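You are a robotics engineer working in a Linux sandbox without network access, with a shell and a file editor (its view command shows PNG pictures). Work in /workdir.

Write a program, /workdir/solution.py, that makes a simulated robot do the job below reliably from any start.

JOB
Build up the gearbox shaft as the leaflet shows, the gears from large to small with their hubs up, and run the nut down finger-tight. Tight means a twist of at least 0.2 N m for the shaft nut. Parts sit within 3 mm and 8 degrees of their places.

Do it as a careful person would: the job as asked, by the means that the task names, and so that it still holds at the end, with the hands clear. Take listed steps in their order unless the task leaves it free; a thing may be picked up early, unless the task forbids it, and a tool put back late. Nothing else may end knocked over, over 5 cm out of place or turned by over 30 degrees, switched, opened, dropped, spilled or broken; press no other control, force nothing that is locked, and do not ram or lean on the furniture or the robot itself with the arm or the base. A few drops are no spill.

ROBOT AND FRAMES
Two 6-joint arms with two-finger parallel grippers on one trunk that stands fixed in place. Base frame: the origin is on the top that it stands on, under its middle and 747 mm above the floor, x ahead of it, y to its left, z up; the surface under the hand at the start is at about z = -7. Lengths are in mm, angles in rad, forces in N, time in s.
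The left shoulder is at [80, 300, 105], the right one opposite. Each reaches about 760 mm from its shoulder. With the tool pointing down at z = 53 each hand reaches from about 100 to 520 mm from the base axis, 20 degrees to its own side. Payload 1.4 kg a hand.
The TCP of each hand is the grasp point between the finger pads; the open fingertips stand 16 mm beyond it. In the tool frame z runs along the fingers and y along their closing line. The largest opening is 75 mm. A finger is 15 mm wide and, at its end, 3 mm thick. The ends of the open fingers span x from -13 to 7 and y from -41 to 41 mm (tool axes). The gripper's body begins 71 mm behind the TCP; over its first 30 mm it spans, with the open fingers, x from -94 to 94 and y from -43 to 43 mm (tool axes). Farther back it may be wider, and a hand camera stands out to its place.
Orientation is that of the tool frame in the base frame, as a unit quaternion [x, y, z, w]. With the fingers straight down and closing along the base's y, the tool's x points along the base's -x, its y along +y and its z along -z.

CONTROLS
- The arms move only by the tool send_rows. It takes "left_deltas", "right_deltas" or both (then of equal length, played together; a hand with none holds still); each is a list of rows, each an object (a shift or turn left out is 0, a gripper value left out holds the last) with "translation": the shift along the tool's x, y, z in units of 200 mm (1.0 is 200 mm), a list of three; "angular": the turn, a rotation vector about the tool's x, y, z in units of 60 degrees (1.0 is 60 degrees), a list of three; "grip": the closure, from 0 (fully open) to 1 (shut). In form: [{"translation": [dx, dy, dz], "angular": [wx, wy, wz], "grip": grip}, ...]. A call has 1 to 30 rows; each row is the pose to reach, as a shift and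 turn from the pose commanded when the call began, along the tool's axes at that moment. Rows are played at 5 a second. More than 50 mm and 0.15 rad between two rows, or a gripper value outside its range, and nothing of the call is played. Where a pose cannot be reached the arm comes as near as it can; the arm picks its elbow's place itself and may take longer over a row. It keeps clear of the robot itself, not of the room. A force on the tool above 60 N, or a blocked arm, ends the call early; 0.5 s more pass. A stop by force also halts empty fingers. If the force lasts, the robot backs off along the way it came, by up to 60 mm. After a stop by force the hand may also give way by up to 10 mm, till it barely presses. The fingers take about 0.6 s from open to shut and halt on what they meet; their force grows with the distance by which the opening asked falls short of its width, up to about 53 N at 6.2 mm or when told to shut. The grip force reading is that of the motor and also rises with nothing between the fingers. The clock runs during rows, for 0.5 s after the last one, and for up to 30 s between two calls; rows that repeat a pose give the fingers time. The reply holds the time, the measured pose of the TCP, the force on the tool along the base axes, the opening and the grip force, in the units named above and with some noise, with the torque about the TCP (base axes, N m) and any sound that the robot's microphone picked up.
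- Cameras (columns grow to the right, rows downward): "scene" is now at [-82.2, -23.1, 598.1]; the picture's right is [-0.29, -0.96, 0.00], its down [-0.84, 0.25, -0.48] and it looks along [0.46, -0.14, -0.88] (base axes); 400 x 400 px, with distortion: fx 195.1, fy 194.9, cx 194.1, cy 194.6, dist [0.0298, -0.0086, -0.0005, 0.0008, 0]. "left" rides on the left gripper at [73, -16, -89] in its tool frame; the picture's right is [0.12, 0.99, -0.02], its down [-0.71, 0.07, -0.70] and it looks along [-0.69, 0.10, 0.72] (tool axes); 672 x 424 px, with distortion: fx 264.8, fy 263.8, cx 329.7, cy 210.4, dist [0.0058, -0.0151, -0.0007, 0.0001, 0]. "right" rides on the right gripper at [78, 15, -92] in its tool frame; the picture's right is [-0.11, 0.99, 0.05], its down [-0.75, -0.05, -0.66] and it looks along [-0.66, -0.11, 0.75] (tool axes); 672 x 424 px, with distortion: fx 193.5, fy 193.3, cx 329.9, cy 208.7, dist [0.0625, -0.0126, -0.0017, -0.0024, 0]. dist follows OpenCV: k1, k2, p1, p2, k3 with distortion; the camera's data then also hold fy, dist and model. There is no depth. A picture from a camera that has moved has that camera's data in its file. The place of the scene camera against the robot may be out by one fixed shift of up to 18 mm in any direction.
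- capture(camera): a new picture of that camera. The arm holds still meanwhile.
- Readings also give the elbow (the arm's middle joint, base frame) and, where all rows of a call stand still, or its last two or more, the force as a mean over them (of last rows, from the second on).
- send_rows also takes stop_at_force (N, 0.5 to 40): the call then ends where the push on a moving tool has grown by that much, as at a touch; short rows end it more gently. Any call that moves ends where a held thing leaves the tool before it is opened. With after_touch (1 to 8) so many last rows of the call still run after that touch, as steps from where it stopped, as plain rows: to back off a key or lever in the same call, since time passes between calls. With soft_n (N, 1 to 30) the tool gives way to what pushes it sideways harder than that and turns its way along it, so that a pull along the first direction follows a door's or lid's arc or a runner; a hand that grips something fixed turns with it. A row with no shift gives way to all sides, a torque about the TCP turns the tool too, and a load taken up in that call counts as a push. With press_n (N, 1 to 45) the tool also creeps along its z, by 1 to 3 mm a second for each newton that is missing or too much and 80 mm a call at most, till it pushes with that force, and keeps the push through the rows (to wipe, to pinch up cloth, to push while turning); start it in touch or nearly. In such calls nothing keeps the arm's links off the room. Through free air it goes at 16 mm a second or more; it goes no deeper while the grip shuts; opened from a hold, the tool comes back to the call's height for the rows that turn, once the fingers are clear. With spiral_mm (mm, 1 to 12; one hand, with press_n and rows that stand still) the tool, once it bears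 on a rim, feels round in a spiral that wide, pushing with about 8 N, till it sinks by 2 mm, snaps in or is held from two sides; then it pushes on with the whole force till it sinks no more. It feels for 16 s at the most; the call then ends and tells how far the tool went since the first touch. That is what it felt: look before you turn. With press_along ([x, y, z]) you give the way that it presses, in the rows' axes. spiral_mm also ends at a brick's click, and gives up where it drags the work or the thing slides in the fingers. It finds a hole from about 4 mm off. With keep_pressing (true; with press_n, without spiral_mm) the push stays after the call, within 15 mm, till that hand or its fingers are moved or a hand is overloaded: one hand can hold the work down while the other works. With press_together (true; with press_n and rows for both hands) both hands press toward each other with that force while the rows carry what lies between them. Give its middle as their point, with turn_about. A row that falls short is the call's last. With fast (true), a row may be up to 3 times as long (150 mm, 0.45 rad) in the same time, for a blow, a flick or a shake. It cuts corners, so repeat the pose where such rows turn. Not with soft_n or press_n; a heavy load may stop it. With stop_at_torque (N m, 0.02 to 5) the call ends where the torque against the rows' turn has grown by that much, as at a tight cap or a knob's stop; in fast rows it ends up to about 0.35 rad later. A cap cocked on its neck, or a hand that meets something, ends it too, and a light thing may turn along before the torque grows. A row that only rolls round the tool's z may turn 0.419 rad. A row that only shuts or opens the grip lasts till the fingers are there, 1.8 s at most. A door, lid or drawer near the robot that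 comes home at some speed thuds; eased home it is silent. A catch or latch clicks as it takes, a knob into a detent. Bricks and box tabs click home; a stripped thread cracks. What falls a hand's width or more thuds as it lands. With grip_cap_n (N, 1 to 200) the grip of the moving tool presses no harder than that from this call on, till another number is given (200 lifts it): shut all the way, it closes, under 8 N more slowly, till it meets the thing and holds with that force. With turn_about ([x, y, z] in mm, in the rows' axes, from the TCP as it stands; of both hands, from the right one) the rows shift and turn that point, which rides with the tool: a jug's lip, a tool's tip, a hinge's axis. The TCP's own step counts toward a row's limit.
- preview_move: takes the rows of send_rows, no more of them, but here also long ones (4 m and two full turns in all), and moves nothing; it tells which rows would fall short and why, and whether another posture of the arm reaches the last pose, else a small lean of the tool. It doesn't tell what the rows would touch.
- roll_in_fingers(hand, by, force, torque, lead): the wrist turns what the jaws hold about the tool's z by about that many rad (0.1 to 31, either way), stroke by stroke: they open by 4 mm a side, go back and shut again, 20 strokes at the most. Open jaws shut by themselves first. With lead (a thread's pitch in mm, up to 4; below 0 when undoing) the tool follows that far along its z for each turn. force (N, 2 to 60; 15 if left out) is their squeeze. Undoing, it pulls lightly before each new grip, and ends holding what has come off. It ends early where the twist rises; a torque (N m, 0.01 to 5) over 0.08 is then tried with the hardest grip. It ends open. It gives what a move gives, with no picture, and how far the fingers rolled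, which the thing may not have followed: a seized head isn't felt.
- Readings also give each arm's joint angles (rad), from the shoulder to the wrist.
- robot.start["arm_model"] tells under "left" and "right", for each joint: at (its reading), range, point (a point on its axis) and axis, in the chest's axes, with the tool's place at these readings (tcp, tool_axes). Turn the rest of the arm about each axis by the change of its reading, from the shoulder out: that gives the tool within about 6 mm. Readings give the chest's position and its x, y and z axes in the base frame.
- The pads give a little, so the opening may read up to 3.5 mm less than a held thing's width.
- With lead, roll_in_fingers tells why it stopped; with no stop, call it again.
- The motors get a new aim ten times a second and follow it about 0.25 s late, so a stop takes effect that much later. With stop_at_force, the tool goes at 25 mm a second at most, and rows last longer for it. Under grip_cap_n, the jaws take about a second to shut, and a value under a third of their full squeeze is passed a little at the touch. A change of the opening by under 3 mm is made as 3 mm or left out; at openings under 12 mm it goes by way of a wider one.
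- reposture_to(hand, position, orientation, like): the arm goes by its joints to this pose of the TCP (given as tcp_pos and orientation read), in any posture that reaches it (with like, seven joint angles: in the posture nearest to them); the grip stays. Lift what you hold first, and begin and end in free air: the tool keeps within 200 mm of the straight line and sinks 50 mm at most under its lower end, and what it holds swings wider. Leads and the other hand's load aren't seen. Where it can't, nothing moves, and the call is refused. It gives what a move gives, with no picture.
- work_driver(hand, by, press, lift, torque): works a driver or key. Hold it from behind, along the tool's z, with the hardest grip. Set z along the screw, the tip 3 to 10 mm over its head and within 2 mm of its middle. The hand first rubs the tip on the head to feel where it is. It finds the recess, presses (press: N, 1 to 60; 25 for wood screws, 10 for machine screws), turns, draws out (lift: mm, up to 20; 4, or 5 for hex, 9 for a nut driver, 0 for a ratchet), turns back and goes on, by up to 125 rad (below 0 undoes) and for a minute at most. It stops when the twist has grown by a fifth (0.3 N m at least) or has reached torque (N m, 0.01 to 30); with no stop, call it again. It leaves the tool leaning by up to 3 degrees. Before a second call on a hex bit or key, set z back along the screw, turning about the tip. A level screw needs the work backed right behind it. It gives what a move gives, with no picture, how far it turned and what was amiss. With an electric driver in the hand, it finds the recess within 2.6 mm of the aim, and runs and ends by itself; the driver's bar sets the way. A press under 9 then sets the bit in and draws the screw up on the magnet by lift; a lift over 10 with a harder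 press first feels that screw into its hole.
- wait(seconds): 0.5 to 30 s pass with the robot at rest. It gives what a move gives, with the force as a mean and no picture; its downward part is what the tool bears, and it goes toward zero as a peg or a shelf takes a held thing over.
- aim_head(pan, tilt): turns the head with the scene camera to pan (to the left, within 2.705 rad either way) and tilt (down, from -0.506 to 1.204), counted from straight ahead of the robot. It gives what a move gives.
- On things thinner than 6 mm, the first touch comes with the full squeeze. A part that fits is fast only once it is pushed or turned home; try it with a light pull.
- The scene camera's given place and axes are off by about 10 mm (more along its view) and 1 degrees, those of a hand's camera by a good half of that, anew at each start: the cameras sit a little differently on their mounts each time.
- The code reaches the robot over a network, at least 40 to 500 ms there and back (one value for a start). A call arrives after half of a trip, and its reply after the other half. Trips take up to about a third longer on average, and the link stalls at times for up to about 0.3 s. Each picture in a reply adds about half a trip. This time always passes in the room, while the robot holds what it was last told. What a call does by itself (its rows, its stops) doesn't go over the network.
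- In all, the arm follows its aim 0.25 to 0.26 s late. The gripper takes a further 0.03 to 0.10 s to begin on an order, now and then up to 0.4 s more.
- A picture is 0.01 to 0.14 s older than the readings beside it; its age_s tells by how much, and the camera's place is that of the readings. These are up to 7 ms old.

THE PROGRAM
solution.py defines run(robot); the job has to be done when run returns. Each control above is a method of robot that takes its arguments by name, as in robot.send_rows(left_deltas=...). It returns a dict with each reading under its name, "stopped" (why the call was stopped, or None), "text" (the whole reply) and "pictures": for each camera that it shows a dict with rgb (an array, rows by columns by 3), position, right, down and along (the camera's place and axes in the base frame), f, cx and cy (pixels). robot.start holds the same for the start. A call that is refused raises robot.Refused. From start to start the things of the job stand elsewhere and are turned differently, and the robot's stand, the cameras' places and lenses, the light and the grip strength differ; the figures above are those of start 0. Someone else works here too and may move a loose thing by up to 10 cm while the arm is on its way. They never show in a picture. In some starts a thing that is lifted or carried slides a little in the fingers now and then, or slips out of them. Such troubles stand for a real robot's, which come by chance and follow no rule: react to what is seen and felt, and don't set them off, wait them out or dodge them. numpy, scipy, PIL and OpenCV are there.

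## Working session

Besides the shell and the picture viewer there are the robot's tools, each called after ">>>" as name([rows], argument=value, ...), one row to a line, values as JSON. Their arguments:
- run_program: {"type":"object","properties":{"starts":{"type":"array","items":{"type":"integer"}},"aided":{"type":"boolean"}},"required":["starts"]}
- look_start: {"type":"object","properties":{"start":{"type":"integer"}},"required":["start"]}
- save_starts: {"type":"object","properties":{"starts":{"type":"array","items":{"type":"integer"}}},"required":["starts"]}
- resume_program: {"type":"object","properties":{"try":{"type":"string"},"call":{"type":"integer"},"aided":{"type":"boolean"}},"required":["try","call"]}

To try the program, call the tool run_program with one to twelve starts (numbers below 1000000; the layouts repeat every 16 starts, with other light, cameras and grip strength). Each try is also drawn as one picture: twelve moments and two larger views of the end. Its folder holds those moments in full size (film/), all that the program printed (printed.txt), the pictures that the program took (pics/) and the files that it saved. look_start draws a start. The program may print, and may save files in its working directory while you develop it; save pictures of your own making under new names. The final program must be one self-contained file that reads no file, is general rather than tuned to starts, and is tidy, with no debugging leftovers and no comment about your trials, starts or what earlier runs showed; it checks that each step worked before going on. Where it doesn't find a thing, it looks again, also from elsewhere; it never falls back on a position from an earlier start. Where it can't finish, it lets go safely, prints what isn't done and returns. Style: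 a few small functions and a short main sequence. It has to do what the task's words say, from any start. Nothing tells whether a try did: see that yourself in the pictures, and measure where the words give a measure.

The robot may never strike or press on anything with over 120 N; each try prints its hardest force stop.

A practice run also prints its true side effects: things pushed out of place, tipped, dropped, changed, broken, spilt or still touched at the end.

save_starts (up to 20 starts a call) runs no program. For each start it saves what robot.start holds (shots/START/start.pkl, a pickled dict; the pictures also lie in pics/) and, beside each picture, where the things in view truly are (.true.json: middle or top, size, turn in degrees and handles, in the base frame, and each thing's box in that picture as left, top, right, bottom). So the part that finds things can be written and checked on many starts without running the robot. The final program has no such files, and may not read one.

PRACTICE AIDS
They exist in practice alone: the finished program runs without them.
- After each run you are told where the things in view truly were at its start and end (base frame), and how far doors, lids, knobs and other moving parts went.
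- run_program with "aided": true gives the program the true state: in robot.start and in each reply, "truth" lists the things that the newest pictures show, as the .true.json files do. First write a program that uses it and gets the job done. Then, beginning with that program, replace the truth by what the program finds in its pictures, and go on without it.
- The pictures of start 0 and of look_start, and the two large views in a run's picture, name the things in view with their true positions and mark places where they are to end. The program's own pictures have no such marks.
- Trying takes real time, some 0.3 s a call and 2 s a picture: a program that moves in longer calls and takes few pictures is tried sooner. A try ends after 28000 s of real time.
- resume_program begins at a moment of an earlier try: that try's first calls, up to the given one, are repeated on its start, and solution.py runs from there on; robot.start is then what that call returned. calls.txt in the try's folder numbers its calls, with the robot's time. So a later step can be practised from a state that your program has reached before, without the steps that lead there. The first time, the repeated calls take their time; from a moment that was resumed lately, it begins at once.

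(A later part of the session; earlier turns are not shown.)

View /workdir/dev/o.png

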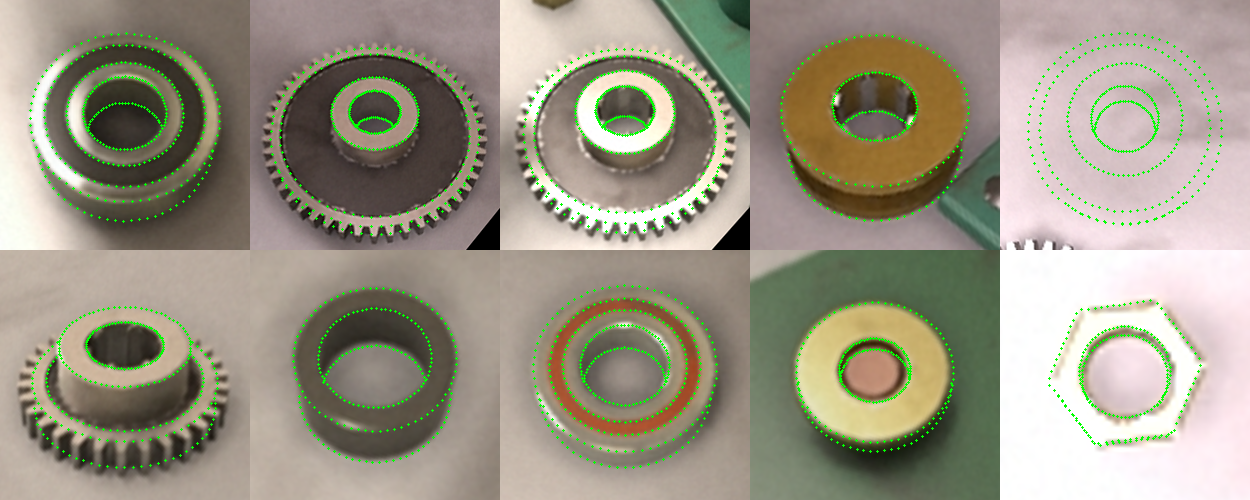

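```bash
cd /workdir && ls -la . src dev runs && cat src/a_base.py
```

```text
.:
total 60
drwxr-xr-x  8 agent agent  4096 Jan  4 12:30 .
drwxr-xr-x 22 root  root   4096 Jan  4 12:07 ..
drwxr-xr-x  2 agent agent  4096 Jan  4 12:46 dev
drwxr-xr-x  2 agent agent  4096 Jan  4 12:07 pics
drwxr-xr-x 11 agent agent  4096 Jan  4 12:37 runs
drwxr-xr-x 18 agent agent  4096 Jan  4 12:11 shots
-rw-r--r--  1 agent agent 26910 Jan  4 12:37 solution.py
drwxr-xr-x  2 agent agent  4096 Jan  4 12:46 src
drwxr-xr-x  3 agent agent  4096 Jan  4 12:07 start0

dev:
total 12868
drwxr-xr-x 2 agent agent    4096 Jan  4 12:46 .
drwxr-xr-x 8 agent agent    4096 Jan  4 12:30 ..
-rw-r--r-- 1 agent agent    1084 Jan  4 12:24 an3.py
-rw-r--r-- 1 agent agent    2072 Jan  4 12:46 cal2.py
-rw-r--r-- 1 agent agent     824 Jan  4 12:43 cent10.pkl
-rw-r--r-- 1 agent agent    2082 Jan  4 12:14 e2.py
-rw-r--r-- 1 agent agent    1460 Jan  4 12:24 e3.py
-rw-r--r-- 1 agent agent    2130 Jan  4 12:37 e4.py
-rw-r--r-- 1 agent agent    2129 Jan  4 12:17 fitm.py
-rw-r--r-- 1 agent agent 2861663 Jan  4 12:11 grid0.png
-rw-r--r-- 1 agent agent 3290733 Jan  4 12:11 grid1.png
-rw-r--r-- 1 agent agent 2978534 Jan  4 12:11 grid2.png
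-rw-r--r-- 1 agent agent 3181433 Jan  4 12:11 grid3.png
-rw-r--r-- 1 agent agent    1189 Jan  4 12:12 kin.py
-rw-r--r-- 1 agent agent    1766 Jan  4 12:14 lib0.py
-rw-r--r-- 1 agent agent     710 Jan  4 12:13 mont.py
-rw-r--r-- 1 agent agent  744714 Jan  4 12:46 o.png
-rw-r--r-- 1 agent agent    3543 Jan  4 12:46 off.py
-rw-r--r-- 1 agent agent     827 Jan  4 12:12 ortho0.py
-rw-r--r-- 1 agent agent   16796 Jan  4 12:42 poses10.pkl
-rw-r--r-- 1 agent agent    1854 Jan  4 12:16 sfm.py
-rw-r--r-- 1 agent agent    4594 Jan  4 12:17 sfm2.py
-rw-r--r-- 1 agent agent    1469 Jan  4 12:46 t.py
-rw-r--r-- 1 agent agent    2264 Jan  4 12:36 t2.py
-rw-r--r-- 1 agent agent    3131 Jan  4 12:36 t3.py
-rw-r--r-- 1 agent agent    1529 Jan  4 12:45 t4.py
-rw-r--r-- 1 agent agent    1042 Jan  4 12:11 tab.py

runs:
total 44
drwxr-xr-x 11 agent agent 4096 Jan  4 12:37 .
drwxr-xr-x  8 agent agent 4096 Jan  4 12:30 ..
drwxr-xr-x  3 agent agent 4096 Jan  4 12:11 002_start1
drwxr-xr-x  4 agent agent 4096 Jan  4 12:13 003_start2
drwxr-xr-x  4 agent agent 4096 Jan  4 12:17 004_start2
drwxr-xr-x  4 agent agent 4096 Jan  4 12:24 005_start18
drwxr-xr-x  4 agent agent 4096 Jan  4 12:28 006_start18
drwxr-xr-x  4 agent agent 4096 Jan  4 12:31 007_start2
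drwxr-xr-x  4 agent agent 4096 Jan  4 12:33 008_start2
drwxr-xr-x  4 agent agent 4096 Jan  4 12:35 009_start2
drwxr-xr-x  4 agent agent 4096 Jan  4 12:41 010_start2

src:
total 48
drwxr-xr-x 2 agent agent  4096 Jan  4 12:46 .
drwxr-xr-x 8 agent agent  4096 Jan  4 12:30 ..
-rw-r--r-- 1 agent agent 17174 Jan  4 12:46 a_base.py
-rw-r--r-- 1 agent agent  5830 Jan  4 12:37 b_calib.py
-rw-r--r-- 1 agent agent  6064 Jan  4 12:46 c_parts.py
-rw-r--r-- 1 agent agent  2063 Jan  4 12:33 z_dev.py
"""Builds up the gearbox shaft in the leaflet's order and runs the nut down."""
import itertools

import cv2
import numpy as np
from scipy import ndimage
from scipy.spatial.transform import Rotation

DEG = np.pi / 180
UP = np.array([0.0, 0.0, 1.0])
JOINTS = [0, 1, 3, 4, 5, 6]                                   # the readings that are real joints
LAG = np.array([0.35, 0.8, 0.8, 0.68, 0.72, 0.72]) * DEG      # friction stops a joint this short
STIFFNESS = np.array([80, 80, 80, 10, 10, 10])                # N m per rad of each joint's servo
ERRORS = {                                                    # what calibrate() finds, and its usual size
    "zero": np.array([1, 1, 1.5, 3, 3, 3]) * DEG, "play": np.full(1, 0.2 * DEG), "drag": np.full(6, 0.15 * DEG),
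    "flex": np.array([0.1, 0.4]) * DEG, "foot": np.full(3, 4.0), "lean": np.full(2, 0.7 * DEG),
    "eye": np.full(3, 4.0), "squint": np.full(3, 0.6 * DEG)}


class Trouble(Exception):
    """A step did not work."""


# ---------------------------------------------------------------- geometry

def rot(vector):
    return cv2.Rodrigues(np.asarray(vector, float))[0]


def rotvec(matrix):
    return Rotation.from_matrix(matrix).as_rotvec()


def axes(*columns):
    return Rotation.from_matrix(np.array(columns).T).as_matrix()


def facing(yaw, lean):
    """Tool axes with the fingers down, then leaning by `lean` toward the heading `yaw`."""
    return rot([0, 0, yaw]) @ rot([0, -lean, 0]) @ np.diag([-1.0, 1.0, -1.0])


def wrap(angle, period=2 * np.pi):
    return (angle + period / 2) % period - period / 2


def norm(v):
    return np.linalg.norm(v, axis=-1)


def to_segment(points, a, b):
    a, b = np.asarray(a, float), np.asarray(b, float)
    t = np.clip((points - a) @ (b - a) / ((b - a) @ (b - a)), 0, 1)
    return norm(points - a - t[:, None] * (b - a))


def newton_step(residuals, x):
    """One Gauss-Newton step toward the least sum of squares."""
    now = residuals(x)
    slopes = np.array([(residuals(x + nudge) - now) / 1e-4 for nudge in np.eye(len(x)) * 1e-4])
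    return x - np.linalg.solve(slopes @ slopes.T, slopes @ now)


# ---------------------------------------------------------------- arms

class Room:
    """What the arms have to keep clear of."""

    def __init__(self):
        self.table = -5.0       # height of the top, measured by calibrate()
        self.back = 455.0       # x up to which the top is free of leaflets
        self.side = 440.0       # |y| up to which it is free of walls
        self.posts = []         # upright things: (x, y, radius, top)

    def gap(self, points, radii, floor):
        height = points[:, 2] - self.table
        gaps = [height - floor, (self.back + 0.36 * height - points[:, 0]) * 0.94,
                self.side - np.abs(points[:, 1]), norm(points[:, :2]) - 40]
        for x, y, radius, top in self.posts + [(60, 300, 48, 130), (60, -300, 48, 130)]:
            aside, above = norm(points[:, :2] - (x, y)) - radius, points[:, 2] - top
            gaps.append(np.hypot(np.maximum(aside, 0), np.maximum(above, 0)))
        return (np.min(gaps, 0) - radii).min()


class Arm:
    """One arm, driven joint by joint so that friction and sag can be made up for."""

    def __init__(self, robot, side, room):
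        self.robot, self.side, self.room = robot, side, room
        model, chest = robot.start["arm_model"][side], np.round(robot.start["chest position"])
        self.axes = np.array(model["axis"])[JOINTS]
        self.axes /= norm(self.axes)[:, None]
        self.points = np.array(model["point"])[JOINTS] + chest
        self.home, self.limits = np.array(model["at"])[JOINTS], np.array(model["range"])[JOINTS]
        self.tcp, self.tool = model["tcp"] + chest, axes(*model["tool_axes"])
        picture = robot.start["pictures"][side]
        self.mount = (self.tool.T @ (picture["position"] - self.tcp),
                      self.tool.T @ axes(picture["right"], picture["down"], picture["along"]))
        self.errors = {name: 0 * size for name, size in ERRORS.items()}
        self.mass = 0.0                 # of what the hand holds, in kg
        self.sag = np.zeros(6)          # what the load adds to the command
        self.sense = np.ones(6)         # the way each joint last moved
        self.read(robot.start)
        self.anchor()

    def chain(self, q):
        """TCP, tool axes, Jacobian and joint places at these angles."""
        turn, shift, directions, places = np.eye(3), np.zeros(3), [], []
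        for axis, point, angle in zip(self.axes, self.points, q - self.home):
            directions.append(turn @ axis)
            places.append(turn @ point + shift)
            turn = turn @ rot(axis * angle)
            shift = places[-1] - turn @ point
        tcp, places, directions = turn @ self.tcp + shift, np.array(places), np.array(directions)
        return tcp, turn @ self.tool, np.hstack([np.cross(directions, tcp - places), directions]).T, places

    def invert(self, tcp, tool, q):
        for _ in range(30):
            at, turned, jacobian, _ = self.chain(q)
            miss = np.r_[tcp - at, rotvec(tool @ turned.T)]
            if norm(miss[:3]) < 0.005 and norm(miss[3:]) < 2e-5:
                return q
            step = np.linalg.lstsq(jacobian, miss, rcond=None)[0]
            q = q + step * min(1, 0.4 / np.abs(step).max())
        return None

    def deviation(self, q, sense):
        """True joint angles less their readings: zero errors, flex and play under the weight."""
        tcp, tool, jacobian, places = self.chain(q)
        weights = ((1, 1.2, (places[1] + places[2]) / 2), (2, 0.9, (places[2] + places[3]) / 2),
                   (3, 0.45, (places[3] + places[4]) / 2), (4, 0.35, places[5]),
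                   (5, 0.7, tcp + tool @ (-35, 0, -95)), (5, self.mass, tcp))
        torque = np.zeros(6)
        for link, mass, at in weights:
            lever = (at - places)[:link + 1].T * 9.81e-3 * mass
            torque[:link + 1] += lever[0] * jacobian[4, :link + 1] - lever[1] * jacobian[3, :link + 1]
        e = self.errors
        return e["zero"] + np.repeat(e["flex"], 3) * torque + e["play"] * np.tanh(torque / 0.08) - e["drag"] * sense

    def pose(self, q=None, sense=None):
        """Where the tool truly is at these readings."""
        q = self.q if q is None else q
        tcp, tool = self.chain(q + self.deviation(q, self.sense if sense is None else sense))[:2]
        lean = rot([*self.errors["lean"], 0])
        return self.points[0] + self.errors["foot"] + lean @ (tcp - self.points[0]), lean @ tool

    def camera(self, tcp, tool):
        return tcp + tool @ (self.mount[0] + self.errors["eye"]), tool @ rot(self.errors["squint"]) @ self.mount[1]

    def heading(self, point):
        return np.arctan2(point[1] - self.points[0, 1], point[0] - self.points[0, 0])

    def slack(self, q):
        """How far the nearest joint is from its end, or the elbow from stretched."""
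        return min((q - self.limits[:, 0]).min(), (self.limits[:, 1] - q).min(), q[2] - 0.4)

    def solve(self, tcp, tool, near=None):
        """The readings at which the tool truly has this pose, or None."""
        if near is None:
            swing = self.heading(tcp)
            roll = wrap(np.arctan2(-tool[0, 1], tool[1, 1]) - swing)
            near = self.home + np.r_[swing * self.axes[0, 2], 0, 0, 0, 0, roll * self.axes[5, 2]]
        lean = rot([*self.errors["lean"], 0])
        q = self.invert(self.points[0] + (tcp - self.points[0] - self.errors["foot"]) @ lean, lean.T @ tool, near)
        if q is None:
            return None
        q = q - self.deviation(q - self.errors["zero"], self.sense)
        return q if self.slack(q) > 0.035 else None

    def balls(self, q, load=0.0):
        """Balls that cover the hand, its load, the wrist and the forearm."""
        tcp, tool, _, places = self.chain(q + self.errors["zero"])
        half, eye = self.width / 2, self.mount[0]
        hand = [(-44, 0, -130, 38), (*eye, 24), (eye[0] / 2, eye[1], -108, 18), (0, 0, 8, 8)]
        for s in (-1, 1):
            hand += [(0, s * (half + 1), 8, 8), (-10, s * (half + 5), -25, 17),
                     (-25, s * (half + 12), -60, 30), (-44, s * 35, -88, 40)]
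        hand = np.array(hand)
        rim = [tcp + (load * np.cos(a), load * np.sin(a), -12) for a in np.arange(8) * np.pi / 4]
        points = np.vstack([tcp + hand[:, :3] @ tool.T, rim, places[3:], (places[2] + 2 * places[3]) / 3])
        return points, np.r_[hand[:, 3], [4] * 8, 42, 35, 40, 35], places

    def gap(self, q, floor=24.0, load=0.0):
        points, radii, places = self.balls(q, load)
        own = (to_segment(points[:-4], places[1], places[2]) - radii[:-4] - 36).min()
        return min(own, self.room.gap(points, radii, floor))

    def read(self, reply):
        self.reply = reply
        q = np.array(reply[self.side + "_joint angles"])[JOINTS]
        tcp, _, jacobian, _ = self.chain(q)
        shift = jacobian[:3]
        self.q = q + shift.T @ np.linalg.solve(shift @ shift.T + 150 ** 2 * np.eye(3), reply[self.side + "_tcp_pos"] - tcp)
        self.width = reply[self.side + "_width"]

    def anchor(self):
        """Commands the pose that the arm has, so that the command is known."""
        tcp, tool = self.chain(self.q + self.sag)[:2]
        self.command = self.q + self.sag
        self.read(self.robot.reposture_to(
            hand=self.side, position=tcp.tolist(), orientation=Rotation.from_matrix(tool).as_quat().tolist(),
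            like=np.insert(self.command, 2, 0).tolist()))

    def play(self, commands, width=None, **options):
        """Sends joint commands as rows; `width` is the opening asked of the fingers."""
        commands = np.clip(commands, self.limits[:, 0] + 0.004, self.limits[:, 1] - 0.004)
        commands = [q for a, b in zip([self.command, *commands], commands) for q in self.between(a, b, 45, 0.135)]
        for first in range(0, len(commands), 30):
            origin, frame = self.chain(self.command)[:2]
            rows = []
            for q in commands[first:first + 30]:
                tcp, tool = self.chain(q)[:2]
                rows.append({"translation": (frame.T @ (tcp - origin) / 200).tolist(),
                             "angular": (rotvec(frame.T @ tool) / (60 * DEG)).tolist()})
                if width is not None:
                    rows[-1]["grip"] = float(np.clip(1 - width / 75, 0, 1))
            self.read(self.robot.send_rows(**{self.side + "_deltas": rows}, **options))
            self.command = q
            if self.reply["stopped"] or "out of reach" in self.reply["text"]:
                why = self.reply["stopped"] or "out of reach"
                self.anchor()
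                raise Trouble(f"the {self.side} arm stopped: {why}")

    def follow(self, path, rest=3, width=None):
        """Runs through joint readings, each joint commanded ahead by its friction."""
        commands, last = [], self.q
        for q in path:
            moved = np.abs(q - last) > 0.1 * DEG
            self.sense, last = np.where(moved, np.sign(q - last), self.sense), np.where(moved, q, last)
            commands.append(q + self.sag + LAG * self.sense)
        self.play(commands + commands[-1:] * rest, width)

    def between(self, a, b, step=30.0, turn=0.1):
        probes = [self.chain(a + (b - a) * t)[:2] for t in np.linspace(0, 1, 5)]
        need = max(max(norm(p[0] - o[0]) / step, norm(rotvec(p[1].T @ o[1])) / turn)
                   for o, p in zip(probes, probes[1:]))
        return list(np.linspace(a, b, int(4 * need) + 2)[1:])

    def line(self, tcp, tool=None, step=10.0, start=None):
        """Joint readings along a straight move of the tool."""
        q = self.q if start is None else start
        origin, frame = self.pose(q)
        turn = np.zeros(3) if tool is None else rotvec(tool @ frame.T)
        count = int(max(norm(tcp - origin) / step, norm(turn) / 0.08)) + 1
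        path = []
        for t in np.arange(1, count + 1) / count:
            q = self.solve(origin + (tcp - origin) * t, rot(turn * t) @ frame, q)
            if q is None:
                raise Trouble(f"the {self.side} arm cannot reach that far")
            path.append(q)
        return path

    def route(self, goal, load=0.0):
        """Corners of a path through free air, or None."""
        least = min(12.0, self.gap(self.q, load=load) - 1, self.gap(goal, load=load) - 1)

        def free(a, b):
            return all(self.gap(q, load=load) >= least for q in self.between(a, b, 15.0))

        def raised(q):
            tucked = np.r_[q[0], -0.1, 1.4, 1.0, np.pi / 2, 0.0]
            return [q, q - [0, 0.2, 0, 0, 0, 0], q - [0, 0.35, 0.1, 0, 0, 0], q - [0, 0.1, 0.5, 0, 0, 0],
                    np.r_[tucked[:3], q[3:]], tucked]

        starts = [q for q in raised(self.q) if q is self.q or self.slack(q) > 0.03 and free(self.q, q)]
        ends = [q for q in raised(goal) if q is goal or self.slack(q) > 0.03 and free(q, goal)]
        for a, b in sorted(itertools.product(starts, ends),
                           key=lambda ab: norm(ab[0] - self.q) + norm(ab[1] - ab[0]) + norm(goal - ab[1])):
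            if free(a, b):
                return [self.q, a, b, goal]
        return None

    def travel(self, goal, load=0.0, width=None):
        corners = self.route(goal, load)
        if corners is None:
            raise Trouble(f"no free way for the {self.side} arm")
        path = [q for a, b in zip(corners, corners[1:]) for q in self.between(a, b)]
        self.follow(path, width=width)

    def fingers(self, width, rows=4, **options):
        self.play([self.command] * rows, width, **options)

    def park(self):
        self.travel(np.r_[0.0, -0.1, 1.5, 1.1, np.pi / 2, 0.0])

    def look(self):
        return View(self.robot.capture(camera=self.side)["pictures"][self.side], self)


# ---------------------------------------------------------------- pictures

class View:
    """A picture with its camera; a hand camera is placed by its arm's calibration."""

    def __init__(self, picture, arm=None):
        self.rgb, self.arm = np.asarray(picture["rgb"], np.uint8), arm
        self.focal = np.array([picture["f"], picture.get("fy", picture["f"])])
        self.middle = np.array([picture["cx"], picture["cy"]])
        self.dist = np.array(picture.get("dist", np.zeros(5)), float)
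        self.eye = np.array(picture["position"], float)
        self.frame = axes(picture["right"], picture["down"], picture["along"])
        if arm:
            tool = self.frame @ arm.mount[1].T
            self.q = arm.invert(self.eye - tool @ arm.mount[0], tool, arm.q)
            self.sense, self.width = arm.sense, arm.width
            self.place()

    def place(self):
        self.tcp, self.tool = self.arm.pose(self.q, self.sense)
        self.eye, self.frame = self.arm.camera(self.tcp, self.tool)

    def project(self, points):
        local = (points - self.eye) @ self.frame
        depth = np.maximum(local[..., 2], 1e-3)
        x, y = local[..., 0] / depth, local[..., 1] / depth
        r2 = np.minimum(x * x + y * y, 3.2)
        k1, k2, p1, p2, k3 = self.dist
        gain = 1 + r2 * (k1 + r2 * (k2 + r2 * k3))
        cross = 2 * np.clip(p1 * y + p2 * x, -0.02, 0.02)
        return np.stack([x * (gain + cross) + p2 * r2, y * (gain + cross) + p1 * r2], -1) * self.focal + self.middle

    def sample(self, image, points, border=cv2.BORDER_REPLICATE):
        """The image's values where a 2-D array of points appears."""
        pixels = np.clip(self.project(points), -9, 3000).astype(np.float32)
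        return cv2.remap(image, pixels, None, cv2.INTER_LINEAR, borderMode=border)

    def unblocked(self, margin):
        """1 where the picture shows something other than the own hand."""
        mask = np.zeros(self.rgb.shape[:2], np.uint8)
        cv2.circle(mask, tuple(int(c) for c in self.middle), int(1.55 * self.focal[0]), 1, -1)
        finger = np.array([(5, 0, 15), (5, 3, 15), (-5, 0, 15), (-5, 3, 15), (13, 0, -68), (13, 20, -68),
                           (-56, 0, -68), (-56, 20, -68)]) + (0, self.width / 2, 0)
        body = np.array(list(itertools.product((8, -80), (-60, 60), (-68, -110))))
        for solid in (finger, finger * (1, -1, 1), body):
            cv2.fillConvexPoly(mask, cv2.convexHull(self.project(self.tcp + solid @ self.tool.T).astype(np.int32)), 0)
        return cv2.erode(mask, np.ones((2 * margin + 1,) * 2, np.uint8), borderValue=0).astype(np.float32)

    def colours(self, sigma):
        """Brightness and two hues, on a log scale."""
        mix = np.array([[0.4, 1.0, 0.6], [0.4, -1.0, 0.6], [0.2, 0.0, -1.2]], np.float32)
        return np.log(blur(self.rgb.astype(np.float32), sigma) + 25) @ mix

    def grey(self, blur=0.6):
        return np.log(cv2.GaussianBlur(self.rgb.mean(2, dtype=np.float32), (0, 0), blur) + 12)


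def table_grid(cell, z):
    """Points over the working area, rows along x and columns along y."""
    x, y = np.meshgrid(np.arange(0, 540, cell), np.arange(-560, 440, cell), indexing="ij")
    return np.stack([x, y, np.full(x.shape, z)], -1).astype(np.float32)


def blur(image, sigma):
    return cv2.GaussianBlur(image, (0, 0), sigma)
```

```bash
cd /workdir && cat src/b_calib.py src/c_parts.py
```

```text
# ---------------------------------------------------------------- survey and calibration

def greenness(rgb):
    r, g, b = np.moveaxis(np.log(rgb.astype(np.float32) + 8), -1, 0)
    over_red, over_blue = g - r, g - b
    return np.minimum(over_red - np.median(over_red), 3 * (over_blue - np.median(over_blue)) + 0.5)


def green_plates(rgb, grid):
    """Middles of the green plates in a top view."""
    cell = grid[1, 0, 0] - grid[0, 0, 0]
    mask = ndimage.binary_closing(greenness(rgb) > 0.22, iterations=int(5 / cell))
    labels, count = ndimage.label(ndimage.binary_opening(mask, iterations=int(5 / cell)))
    patches = [grid[labels == k + 1][:, :2] for k in range(count)]
    return [patch for patch in patches if len(patch) * cell ** 2 > 1500]


def viewpoint(arm, target, rng, distance, tilt=35 * DEG):
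    """A free posture from which the hand's camera sees the target beside the fingers."""
    for _ in range(400):
        tool = facing(arm.heading(target) + rng.uniform(-1.9, 1.9), rng.uniform(-50, 12) * DEG)
        tool = tool @ rot([rng.uniform(-25, 25) * DEG, 0, 0])
        sight = tool @ arm.mount[1] @ (0, -0.37, 0.93)
        if -sight[2] < np.cos(tilt):
            continue
        q = arm.solve(target - sight * rng.uniform(*distance) - tool @ arm.mount[0], tool)
        if q is not None and arm.slack(q) > 0.08 and arm.gap(q) > 25:
            return q
    return None


def survey(arm, targets, rng, distance=(190, 290)):
    """Pictures of each target from varied postures."""
    todo = [q for q in (viewpoint(arm, target, rng, distance) for target in targets) if q is not None]
    views = []
    while todo:
        q = todo.pop(int(np.argmin([norm(q - arm.q) for q in todo])))
        try:
            arm.travel(q)
            views.append(arm.look())
        except Trouble:
            continue
    return views


def texture(view, grid, bare):
    """The fine pattern of the table as seen from above, and where it is valid."""
    grey = view.sample(view.grey(0.6 * (grid[1, 0, 0] - grid[0, 0, 0])), grid)
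    valid = view.sample(view.unblocked(8 if bare else 20), grid, cv2.BORDER_CONSTANT) > 0.99
    valid &= view.eye[2] - grid[..., 2] > 0.5 * norm(grid - view.eye.astype(np.float32))
    fine = blur(grey, 1)
    if bare:
        edges = (np.abs(fine - blur(grey, 2.5)) > 0.035).astype(np.uint8)
        valid &= cv2.dilate(edges, np.ones((5, 5), np.uint8)) == 0
    valid = cv2.erode(valid.astype(np.uint8), np.ones((11, 11), np.uint8))
    return np.clip(fine - blur(grey, 4), -0.04, 0.04) * valid, cv2.blur(valid * 100, (33, 33)) > 80


def peak(scores, least):
    """Offset of a clear correlation peak from the middle, or None."""
    u, v = np.unravel_index(scores.argmax(), scores.shape)
    if scores[u, v] < least or min(u, v) == 0 or max(u, v) == len(scores) - 1:
        return None
    c = scores[u - 1:u + 2, v - 1:v + 2]
    mixed = (c[2, 2] + c[0, 0] - c[2, 0] - c[0, 2]) / 4
    bend = -np.array([[c[2, 1] + c[0, 1] - 2 * c[1, 1], mixed], [mixed, c[1, 2] + c[1, 0] - 2 * c[1, 1]]])
    if np.linalg.eigvalsh(bend)[0] < 0.025:
        return None
    return np.array([u, v]) - len(scores) // 2 + np.linalg.solve(bend, [c[2, 1] - c[0, 1], c[1, 2] - c[1, 0]]) / 2


def match_texture(views, table, cell, reach, bare):
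    """Spots of the table seen in two views: the views' numbers and the rays in their cameras."""
    grid = table_grid(cell, table)
    maps = [texture(view, grid, bare) for view in views]
    pairs, rays, half, rng = [], [], 16, np.random.default_rng(0)
    far = half + reach
    for a, b in itertools.product(*(range(far, n - far, 24 // cell) for n in grid.shape[:2])):
        seeing = rng.permutation([k for k, (_, valid) in enumerate(maps) if valid[a, b]])
        for i, j in [*zip(seeing, seeing[1:]), *zip(seeing, seeing[2:])]:
            shift = peak(cv2.matchTemplate(maps[j][0][a - far:a + far + 1, b - far:b + far + 1],
                                           maps[i][0][a - half:a + half + 1, b - half:b + half + 1],
                                           cv2.TM_CCOEFF_NORMED), 0.6)
            if shift is not None:
                pairs.append((i, j))
                rays.append([(grid[a, b] - views[i].eye) @ views[i].frame,
                             (grid[a, b] + np.r_[shift * cell, 0] - views[j].eye) @ views[j].frame])
    return np.array(pairs), np.array(rays)


def calibrate(arms, views, room):
    """Finds the arms' errors and the table's height that make all views agree."""
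    def misses(x):
        values = iter(x)
        for arm in arms:
            arm.errors = {name: size * [next(values) for _ in size] for name, size in ERRORS.items()}
        room.table = 15 * next(values) - 5
        for view in views:
            view.place()
        eyes = np.array([view.eye for view in views])[pairs]
        sights = np.einsum("nkij,nkj->nki", np.array([view.frame for view in views])[pairs], rays)
        lengths = (room.table - eyes[..., 2:]) / sights[..., 2:]
        spots = (eyes + sights * lengths)[..., :2]
        return (spots[:, 0] - spots[:, 1]) / lengths.mean(1)

    x = np.zeros(len(arms) * sum(map(len, ERRORS.values())) + 1)
    for cell, reach, bare, noise in ((2, 24, False, 4.0), (2, 8, False, 2.0), (1, 10, True, 1.0), (1, 4, True, 0.6)):
        pairs, rays = match_texture(views, room.table, cell, reach, bare)
        if len(pairs) < 60:
            raise Trouble("the pictures of the table do not overlap enough")
        for loose in (6, 2, 1):
            weights = 0.3 / np.hypot(noise * loose, norm(misses(x)))[:, None]
            x = newton_step(lambda y: np.r_[(misses(y) * weights).ravel(), y], x)
        miss = np.median(norm(misses(x)))
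        note("calib", len(pairs), miss, room.table)
    if miss > 1.2:
        raise Trouble("the pictures of the table do not agree")


# ---------------------------------------------------------------- parts and their outlines

class Part:
    """A ring-shaped part. Bodies are (bore, radius, top), edges (radius, height), all from its underside."""

    scale = 1.0     # of the whole kit, measured on the shaft

    def __init__(self, name, bodies, marks=(), mass=0.03, splined=False, hexagon=False):
        self.name, self.mass, self.splined, self.hexagon = name, mass, splined, hexagon
        self.shape, self.marks = np.array(bodies, float), np.array(marks, float).reshape(-1, 2)
        self.place, self.spin = None, 0.0

    bodies = property(lambda self: self.shape * Part.scale)
    bore = property(lambda self: self.bodies[0, 0])
    radius = property(lambda self: self.bodies[:, 1].max())
    hub = property(lambda self: self.bodies[0, 1])
    height = property(lambda self: self.bodies[0, 2])

    def edges(self):
        tops = [(self.bore, self.height), *self.bodies[:, 1:]]
        return np.array([*tops, *self.marks * Part.scale, (self.bore, 0), (self.radius, 0)])

    def stretch(self, angles):
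        """The outline's distance from the axis at these angles, relative to the radius."""
        return 1 / np.cos(wrap(angles, 60 * DEG)) if self.hexagon else np.ones_like(angles)

    def hides(self, points, eye):
        """Which points (in the part's frame) the part itself hides from the eye."""
        toward = (eye - points) / norm(eye - points)[..., None]
        ray = points[..., None, :] + toward[..., None, :] * np.arange(1.0, 50.0)[:, None]
        out, up = norm(ray[..., :2]), ray[..., 2]
        wide = out / self.stretch(np.arctan2(ray[..., 1], ray[..., 0]))
        return np.any([(out > bore + 0.2) & (wide < radius - 0.2) & (up > 0.2) & (up < top - 0.2)
                       for bore, radius, top in self.bodies], axis=(0, -1))


def gear(name, root, mass, splined):
    return Part(name, [(9.4, 16.0, 18.8), (9.4, root, 8.4)], [(root - 3.5, 8.4)], mass, splined)


def kit():
    """The parts in the order of the leaflet."""
    return [Part("large bearing", [(9.6, 22.0, 12.9)], [(13.5, 13.0), (18.6, 13.0)], 0.10),
            gear("large gear", 40.2, 0.30, False),
            gear("medium splined gear", 34.5, 0.24, True),
            Part("brass sleeve", [(9.4, 20.8, 15.1)], mass=0.10, splined=True),
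            gear("medium plain gear", 28.8, 0.18, False),
            gear("small gear", 23.1, 0.13, True),
            Part("black spacer", [(9.5, 13.7, 13.1)]),
            Part("small bearing", [(9.6, 19.8, 11.1)], [(13.4, 11.2), (16.3, 11.2)], 0.07),
            Part("washer", [(6.0, 13.2, 3.8)], mass=0.01),
            Part("nut", [(6.0, 8.9, 10.3)], mass=0.01, hexagon=True)]


AROUND = (np.arange(72) + 0.5) * 5 * DEG
SPOKES = np.stack([np.cos(AROUND), np.sin(AROUND), 0 * AROUND], -1)


def frames_of(poses):
    """Axes for poses given as x, y, z, two tilts and the spin."""
    return (Rotation.from_rotvec(poses[..., 3:] * (1, 1, 0)) * Rotation.from_rotvec(poses[..., 3:] * UP)).as_matrix()


class Outline:
    """Tells how well a part's edges lie on the edges in a view, for poses near a guess."""

    def __init__(self, view, part, guess, width):
        edges = part.edges()
        radii = edges[:, :1] * np.where(edges[:, :1] > part.bore + 0.1, part.stretch(AROUND), 1)
        points = radii[..., None] * SPOKES + edges[:, 1, None, None] * UP
        frame = frames_of(guess)
        world = guess[:3] + points @ frame.T
        along = np.roll(view.project(world), 1, 1) - np.roll(view.project(world), -1, 1)
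        length = norm(along)
        self.view, self.points = view, points
        self.across = (along[..., ::-1] * (1, -1) / length[..., None] * width).astype(np.float32)
        self.image = view.colours(max(0.4, 0.7 * width))
        seen = view.sample(view.unblocked(1), world, cv2.BORDER_CONSTANT) > 0.5
        seen &= ~part.hides(points, (view.eye - guess[:3]) @ frame)
        self.weights = seen * length / length.mean(1, keepdims=True) * np.where(edges[:, 1:] > 0, 1.0, 0.5)

    def __call__(self, poses):
        world = poses[:, None, :3] + self.points.reshape(-1, 3) @ frames_of(poses).transpose(0, 2, 1)
        pixels, across = self.view.project(world).astype(np.float32), self.across.reshape(-1, 2)
        inner, outer = (cv2.remap(self.image, pixels + s * across, None, cv2.INTER_LINEAR,
                                  borderMode=cv2.BORDER_REPLICATE) for s in (1, -1))
        steps = inner - outer
        steps *= (self.weights.ravel() / np.sqrt(norm(steps) + 0.05))[..., None]
        return norm(steps.reshape(len(poses), -1, 6, 3).sum(2)).sum(1)


def climb(score, start, steps, rounds):
    """The best parameters near a start, by shrinking clouds of trials."""
    rng, best = np.random.default_rng(0), np.array(start, float)
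    for size in np.geomspace(1, 0.2, rounds):
        trials = best + rng.normal(size=(120, len(best))) * steps * size * rng.uniform(0.2, 1, (120, 1))
        trials[0] = best
        order = np.argsort(-score(trials))
        finals = np.array([trials[order[0]], trials[order[:5]].mean(0)])
        best = finals[score(finals).argmax()]
    return best


def fit(part, views, guess, doubt, widths=(2.0, 0.8), basis=np.eye(6)):
    """The part's pose that best fits the views, and the mean edge contrast there.

    `doubt` is how far the guess may be out along each column of `basis`."""
    guess, doubt, offset = np.array(guess, float), np.array(doubt, float), np.zeros(6)
    for width in widths:
        outlines = [Outline(view, part, guess + basis @ offset, width) for view in views]
        total = sum(outline.weights.sum() for outline in outlines) + 10

        def contrast(offsets):
            return sum(outline(guess + offsets @ basis.T) for outline in outlines) / total

        steps = doubt if width == widths[0] else np.minimum(doubt, [1, 1, 1, 0.03, 0.03, 0.06])
        offset = climb(lambda x: contrast(x) * (1 - 0.01 * ((x / (doubt + 1e-9)) ** 2).sum(1)), offset, steps, 8)
    return guess + basis @ offset, contrast(offset[None])[0]
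```

```bash
cd /workdir && cat src/z_dev.py dev/e4.py dev/off.py dev/cal2.py dev/mont.py
```

```text
import pickle, time, traceback
_LOG = []
_NOTES = open("notes.txt", "w")
_N = [0]
np.set_printoptions(precision=2, suppress=True, linewidth=220, legacy="1.25")


def note(*a):
    print(f"[{_N[0]}]", *[round(float(x), 2) if isinstance(x, (float, np.floating)) else x for x in a], file=_NOTES, flush=True)


class Spy:
    def __init__(self, robot):
        self.robot, self.start, self.Refused = robot, robot.start, robot.Refused
        self.truth = {t["name"]: t for t in robot.start.get("truth", [])}

    def __getattr__(self, name):
        def call(**k):
            r = getattr(self.robot, name)(**k)
            _N[0] += 1
            self.truth.update({t["name"]: t for t in r.get("truth", [])})
            if r.get("stopped") or "sound" in r["text"] or "out of reach" in r["text"]:
                note("REPLY", name, [l for l in r["text"].split("\n") if not l.startswith(("left_", "right_", "chest", "head"))])
            _LOG.append((name, {a: b for a, b in k.items() if "deltas" not in a}, {a: b for a, b in r.items() if a != "pictures"}))
            return r
        return call


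_VIEWS = []
_look = Arm.look


def _spy_look(self):
    v = _look(self)
    v.n = _N[0]
    v.k = len(_VIEWS)
    _VIEWS.append(v)
    return v


Arm.look = _spy_look


def plain(o, skip=("robot", "room", "arm", "reply", "arms")):
    return {k: v for k, v in vars(o).items() if k not in skip and not k.startswith("_")}


_run = run


def run(robot):
    t = time.process_time()
    try:
        _run(Spy(robot))
    except Exception:
        note(traceback.format_exc()[-900:])
        print("CRASH", traceback.format_exc()[-150:])
    finally:
        note("cpu", time.process_time() - t, "views", len(_VIEWS))
        arms = {v.arm.side: v.arm for v in _VIEWS}
        pickle.dump({"log": _LOG, "views": [dict(plain(v), side=v.arm.side, rgb=cv2.imencode(".png", v.rgb)[1]) for v in _VIEWS],
                     "arms": {s: plain(a) for s, a in arms.items()},
                     "room": plain(_VIEWS[0].arm.room) if _VIEWS else None}, open("log.pkl", "wb"))
def prepare(robot):
    room = Room()
    arms = [Arm(robot, side, room) for side in ("left", "right")]
    scene = View(robot.start["pictures"]["scene"])
    grid = table_grid(2, room.table + 8)
    for patch in green_plates(scene.sample(scene.rgb, grid), grid):
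        room.posts.append((*patch.mean(0), 45, 175))
    note(room.posts)
    rng = np.random.default_rng(0)
    views = []
    for arm in arms:
        arm.fingers(0, 1)
        arm.park()
    for arm, ys in zip(arms, ((10, 130, 260), (-20, -150, -280, -400))):
        targets = [np.array([x, y, room.table]) for x in (130, 270, 410) for y in ys]
        views += survey(arm, targets * 2, rng)
        arm.park()
    calibrate(arms, views, room)
    for arm in arms:
        note(arm.side, *[f'{k}{v / (1 if k in ("foot", "eye") else DEG)}' for k, v in arm.errors.items()])
    return room, arms, views, rng

def run(robot):
    room, arms, views, rng = prepare(robot)
    L, R = arms
    for a in arms:
        a.travel(a.solve([300, 250 * np.sign(a.points[0, 1]), 110], facing(0, -12 * DEG)))
        for w in (0, 37.5, 75):
            a.fingers(w); note('fingers', a.side, w, a.look().k)
        a.fingers(0); a.park()
    for a in arms:
        for n, t in list(robot.truth.items()):
            if any(w in n for w in ('clutch', 'toothed', 'knurled', 'thrust', 'leaflet', 'friction')): continue
            if (t['centre'][1] > 0) != (a is L) or t['centre'][1] > 350: continue
            vs = survey(a, [np.array(t['centre'])] * 4, rng, (140, 175))
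            note(n, t['centre'], t['size'], t['yaw'], [v.k for v in vs])
        s = max(room.posts, key=lambda p: p[1])
        note('shaft', [v.k for v in survey(a, [np.array([s[0], s[1], 150])] * 4, rng, (120, 200))])
        for yaw in (-1, -0.5, 0, 0.5, 1):
            for lean, z in ((20, 205), (45, 205)):
                T = facing(a.heading(s) + yaw, lean * DEG)
                q = a.solve(np.array([s[0], s[1], z]) + T[:, 0] * [1, 1, 0] * (0 if lean == 20 else 20), T)
                if q is not None:
                    a.travel(q); note('top', a.side, yaw, lean, a.look().k)
        a.park()
import sys,pickle,glob,time,os
import numpy as np
np.set_printoptions(precision=2,suppress=True,linewidth=220,legacy="1.25")
def note(*a): print(*[round(float(x),2) if isinstance(x,(float,np.floating)) else x for x in a])
for _f in sorted(glob.glob('/workdir/src/[a-y]_*.py')): exec(compile(open(_f).read(),_f,'exec'))
def rundir(n): return glob.glob('/workdir/runs/%03d_*'%int(n))[0]
def load(n):
    D=pickle.load(open(rundir(n)+'/log.pkl','rb'))
    room=Room(); vars(room).update(D['room']); arms={}
    for s,d in D['arms'].items():
        a=Arm.__new__(Arm); vars(a).update(d); a.room=room; arms[s]=a
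    views=[]
    for d in D['views']:
        v=View.__new__(View); vars(v).update(d); v.arm=arms[d['side']]; v.rgb=cv2.imdecode(d['rgb'],1); views.append(v)
    return room,arms,views,D['log']
def grid_img(ims,cols,name='/workdir/dev/o.png'):
    ims=list(ims)
    while len(ims)%cols: ims.append(ims[0]*0)
    cv2.imwrite(name,np.vstack([np.hstack(ims[i:i+cols]) for i in range(0,len(ims),cols)])[:,:,::-1])
def refine_free(views,room,its=2):
    from scipy import sparse
    C0=np.array([v.eye for v in views]); R0=np.array([v.frame for v in views]); n=len(views); x=np.zeros((n,6)); pri=np.tile([.7,.7,.7,.003,.003,.003],n)
    def res(x):
        C=C0+x[:,:3]; R=Rotation.from_rotvec(x[:,3:]).as_matrix()@R0
        s=np.einsum("nkij,nkj->nki",R[pairs],rays); l=(room.table-C[pairs][...,2:])/s[...,2:]; p=(C[pairs]+s*l)[...,:2]
        return (p[:,0]-p[:,1])/l.mean(1),C,R
    for it in range(its):
        pairs,rays=match_texture(views,room.table,1,4,True)
        for loose in (3,1,1):
            r=res(x)[0]; w=np.repeat(.4/np.hypot(.3*loose,norm(r)),2); rows=[];cols=[];vals=[]
            for i in range(n):
                sel=np.where((pairs==i).any(1))[0]
                for k in range(6):
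                    y=x.copy(); y[i,k]+=1e-5; d=(res(y)[0][sel]-r[sel])/1e-5
                    rows+=[2*sel,2*sel+1]; cols+=[sel*0+i*6+k]*2; vals+=[d[:,0],d[:,1]]
            rows=np.concatenate(rows); A=sparse.csr_matrix((np.concatenate(vals)*w[rows],(rows,np.concatenate(cols))),shape=(r.size,6*n))
            x-=np.linalg.solve((A.T@A).toarray()+np.diag(1/pri**2),A.T@(w*r.ravel())+x.ravel()/pri**2).reshape(n,6)
        r,C,R=res(x); print('free',np.median(norm(r)),x.std(0)*[1,1,1,57,57,57])
        for v,c,f in zip(views,C,R): v.eye,v.frame=c,f
def patch(v,c,half,ppm,img=None):
    t=np.arange(-half*ppm,half*ppm)/ppm; X,Y=np.meshgrid(-t,-t,indexing='ij')
    px=v.project(np.stack([X,Y,0*X],-1)+c).astype(np.float32)
    return cv2.remap(v.rgb if img is None else img,px,None,cv2.INTER_CUBIC)
def crop(v,c,half,size):
    # virtual camera looking straight at c, upright
    d=c-v.eye; d/=norm(d); r=np.cross(d,UP); r/=norm(r); dn=np.cross(d,r)
    t=np.linspace(-half,half,size); P=c+t[None,:,None]*r+t[:,None,None]*dn
    return cv2.remap(v.rgb,v.project(P).astype(np.float32),None,cv2.INTER_CUBIC)
def draw(v,part,pose,half=30,size=330):
    c=pose[:3]+UP*part.height/2; im=crop(v,c,half,size).copy()
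    o=Outline(v,part,pose,1); W=(pose[:3]+o.points@frames_of(pose).T)[o.weights>0]
    return mark(im,v,c,half,W)
def mark(im,v,c,half,W,col=(0,255,0)):
    size=len(im); d=c-v.eye; D=norm(d); d=d/D; r=np.cross(d,UP); r/=norm(r); dn=np.cross(d,r); W=W-v.eye
    for p in (np.c_[W@r,W@dn]/(W@d)[:,None]*D/half+1)*(size-1)/2: cv2.circle(im,tuple(np.round(p).astype(int).tolist()),1,col,-1)
    return im
def label(im,t):
    im=np.ascontiguousarray(im); cv2.putText(im,str(t),(3,14),0,0.45,(255,255,0),1); return im
CAL={'left': {'zero': [0.012541880347822018, -0.0012763482957587667, -0.014408256060705735, -0.05420756821039099, -0.018246692489905937, 0.031372388879304165], 'play': [0.002579119667736336], 'drag': [0.002763474652826608, 0.00031910287739810126, 0.00028559123302517096, 1.2437582026354452e-06, 0.001541151864190666, 0.0009383223675577302], 'flex': [0.0008976054597149031, 0.0036833644958128293], 'foot': [-2.2982877125510432, 1.01668595108279, 0.056192486593300804], 'lean': [0.0034939187842198466, -0.00901006581276522], 'eye': [3.620550225252734, 1.519432217319198, -1.6598421311188591], 'squint': [0.0049106010817413035, -0.0011491936611313122, -0.0028202638701327596]}, 'right': {'zero': [-0.013749907817524989, -0.002683339583377558, 0.0029072865496862265, -0.0048219454195394616, 0.016415819325790407, 0.05625265442669446], 'play': [0.0021152081710562225], 'drag': [0.002752438063617917, 0.0004664705306701311, 0.000454440409398117, 0.0007325642019654289, 0.0018167279182964352, 0.0012066548660544564], 'flex': [0.0008999724511612987, 0.005197211826260437], 'foot': [2.29828764062102, -1.0166859490331068, -0.3297990968025314], 'lean': [0.0022991564178105077, -0.014844531164649725], 'eye': [0.5119156366100349, 1.7260790117836018, -2.5525378510185615], 'squint': [-0.008059546501112546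, 0.003622484941608308, 0.0007787305184006248]}}
TABLE=-1.1440656622696972
PLACES=[[122.732, -35.566, -0.93, 0.0, 0.0, 0.0], [442.414, 210.328, -1.347, 0.0, 0.0, 0.0], [224.66, -23.784, -1.298, 0.0, 0.0, 0.0], [368.509, 51.775, -0.89, 0.0, 0.0, 0.0], [285.727, 188.151, -1.247, 0.0, 0.0, 0.0], [411.199, -143.117, -0.939, 0.0, 0.0, 0.0], [216.754, -208.123, -1.384, 0.0, 0.0, 0.0], [371.75, -290.153, -1.409, 0.0, 0.0, 0.0], [279.534, -100.074, 16.356, 0.0, 0.0, 0.0], [231.393, 56.503, -1.86, 0.0, 0.0, -0.37]]
TIP=np.array([306.55056156572823, 4.234551682649551, 172.07063967718176])
NAMES=['large ball bearing', 'large gear', 'medium splined gear', 'brass selector sleeve', 'medium plain gear', 'small gear', 'black spacer', 'small ball bearing', 'shaft washer', 'shaft nut']
import sys,cv2,numpy as np
# usage: mont.py out cols scale rot files...
out,cols,sc,rot=sys.argv[1],int(sys.argv[2]),float(sys.argv[3]),int(sys.argv[4])
ims=[cv2.imread(f) for f in sys.argv[5:]]
ims=[cv2.resize(i[::-1,::-1] if rot and i.shape[1]!=400 else i,None,fx=sc,fy=sc,interpolation=cv2.INTER_CUBIC if sc>1 else cv2.INTER_AREA) for i in ims]
H=max(i.shape[0] for i in ims);W=max(i.shape[1] for i in ims)
ims=[cv2.copyMakeBorder(i,0,H-i.shape[0],0,W-i.shape[1],0) for i in ims]
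for i,f in zip(ims,sys.argv[5:]): cv2.putText(i,f.split('/')[-1][:-4],(3,14),0,0.5,(0,255,255),1)
while len(ims)%cols: ims.append(ims[0]*0)
cv2.imwrite(out,np.vstack([np.hstack(ims[i:i+cols]) for i in range(0,len(ims),cols)]))
```

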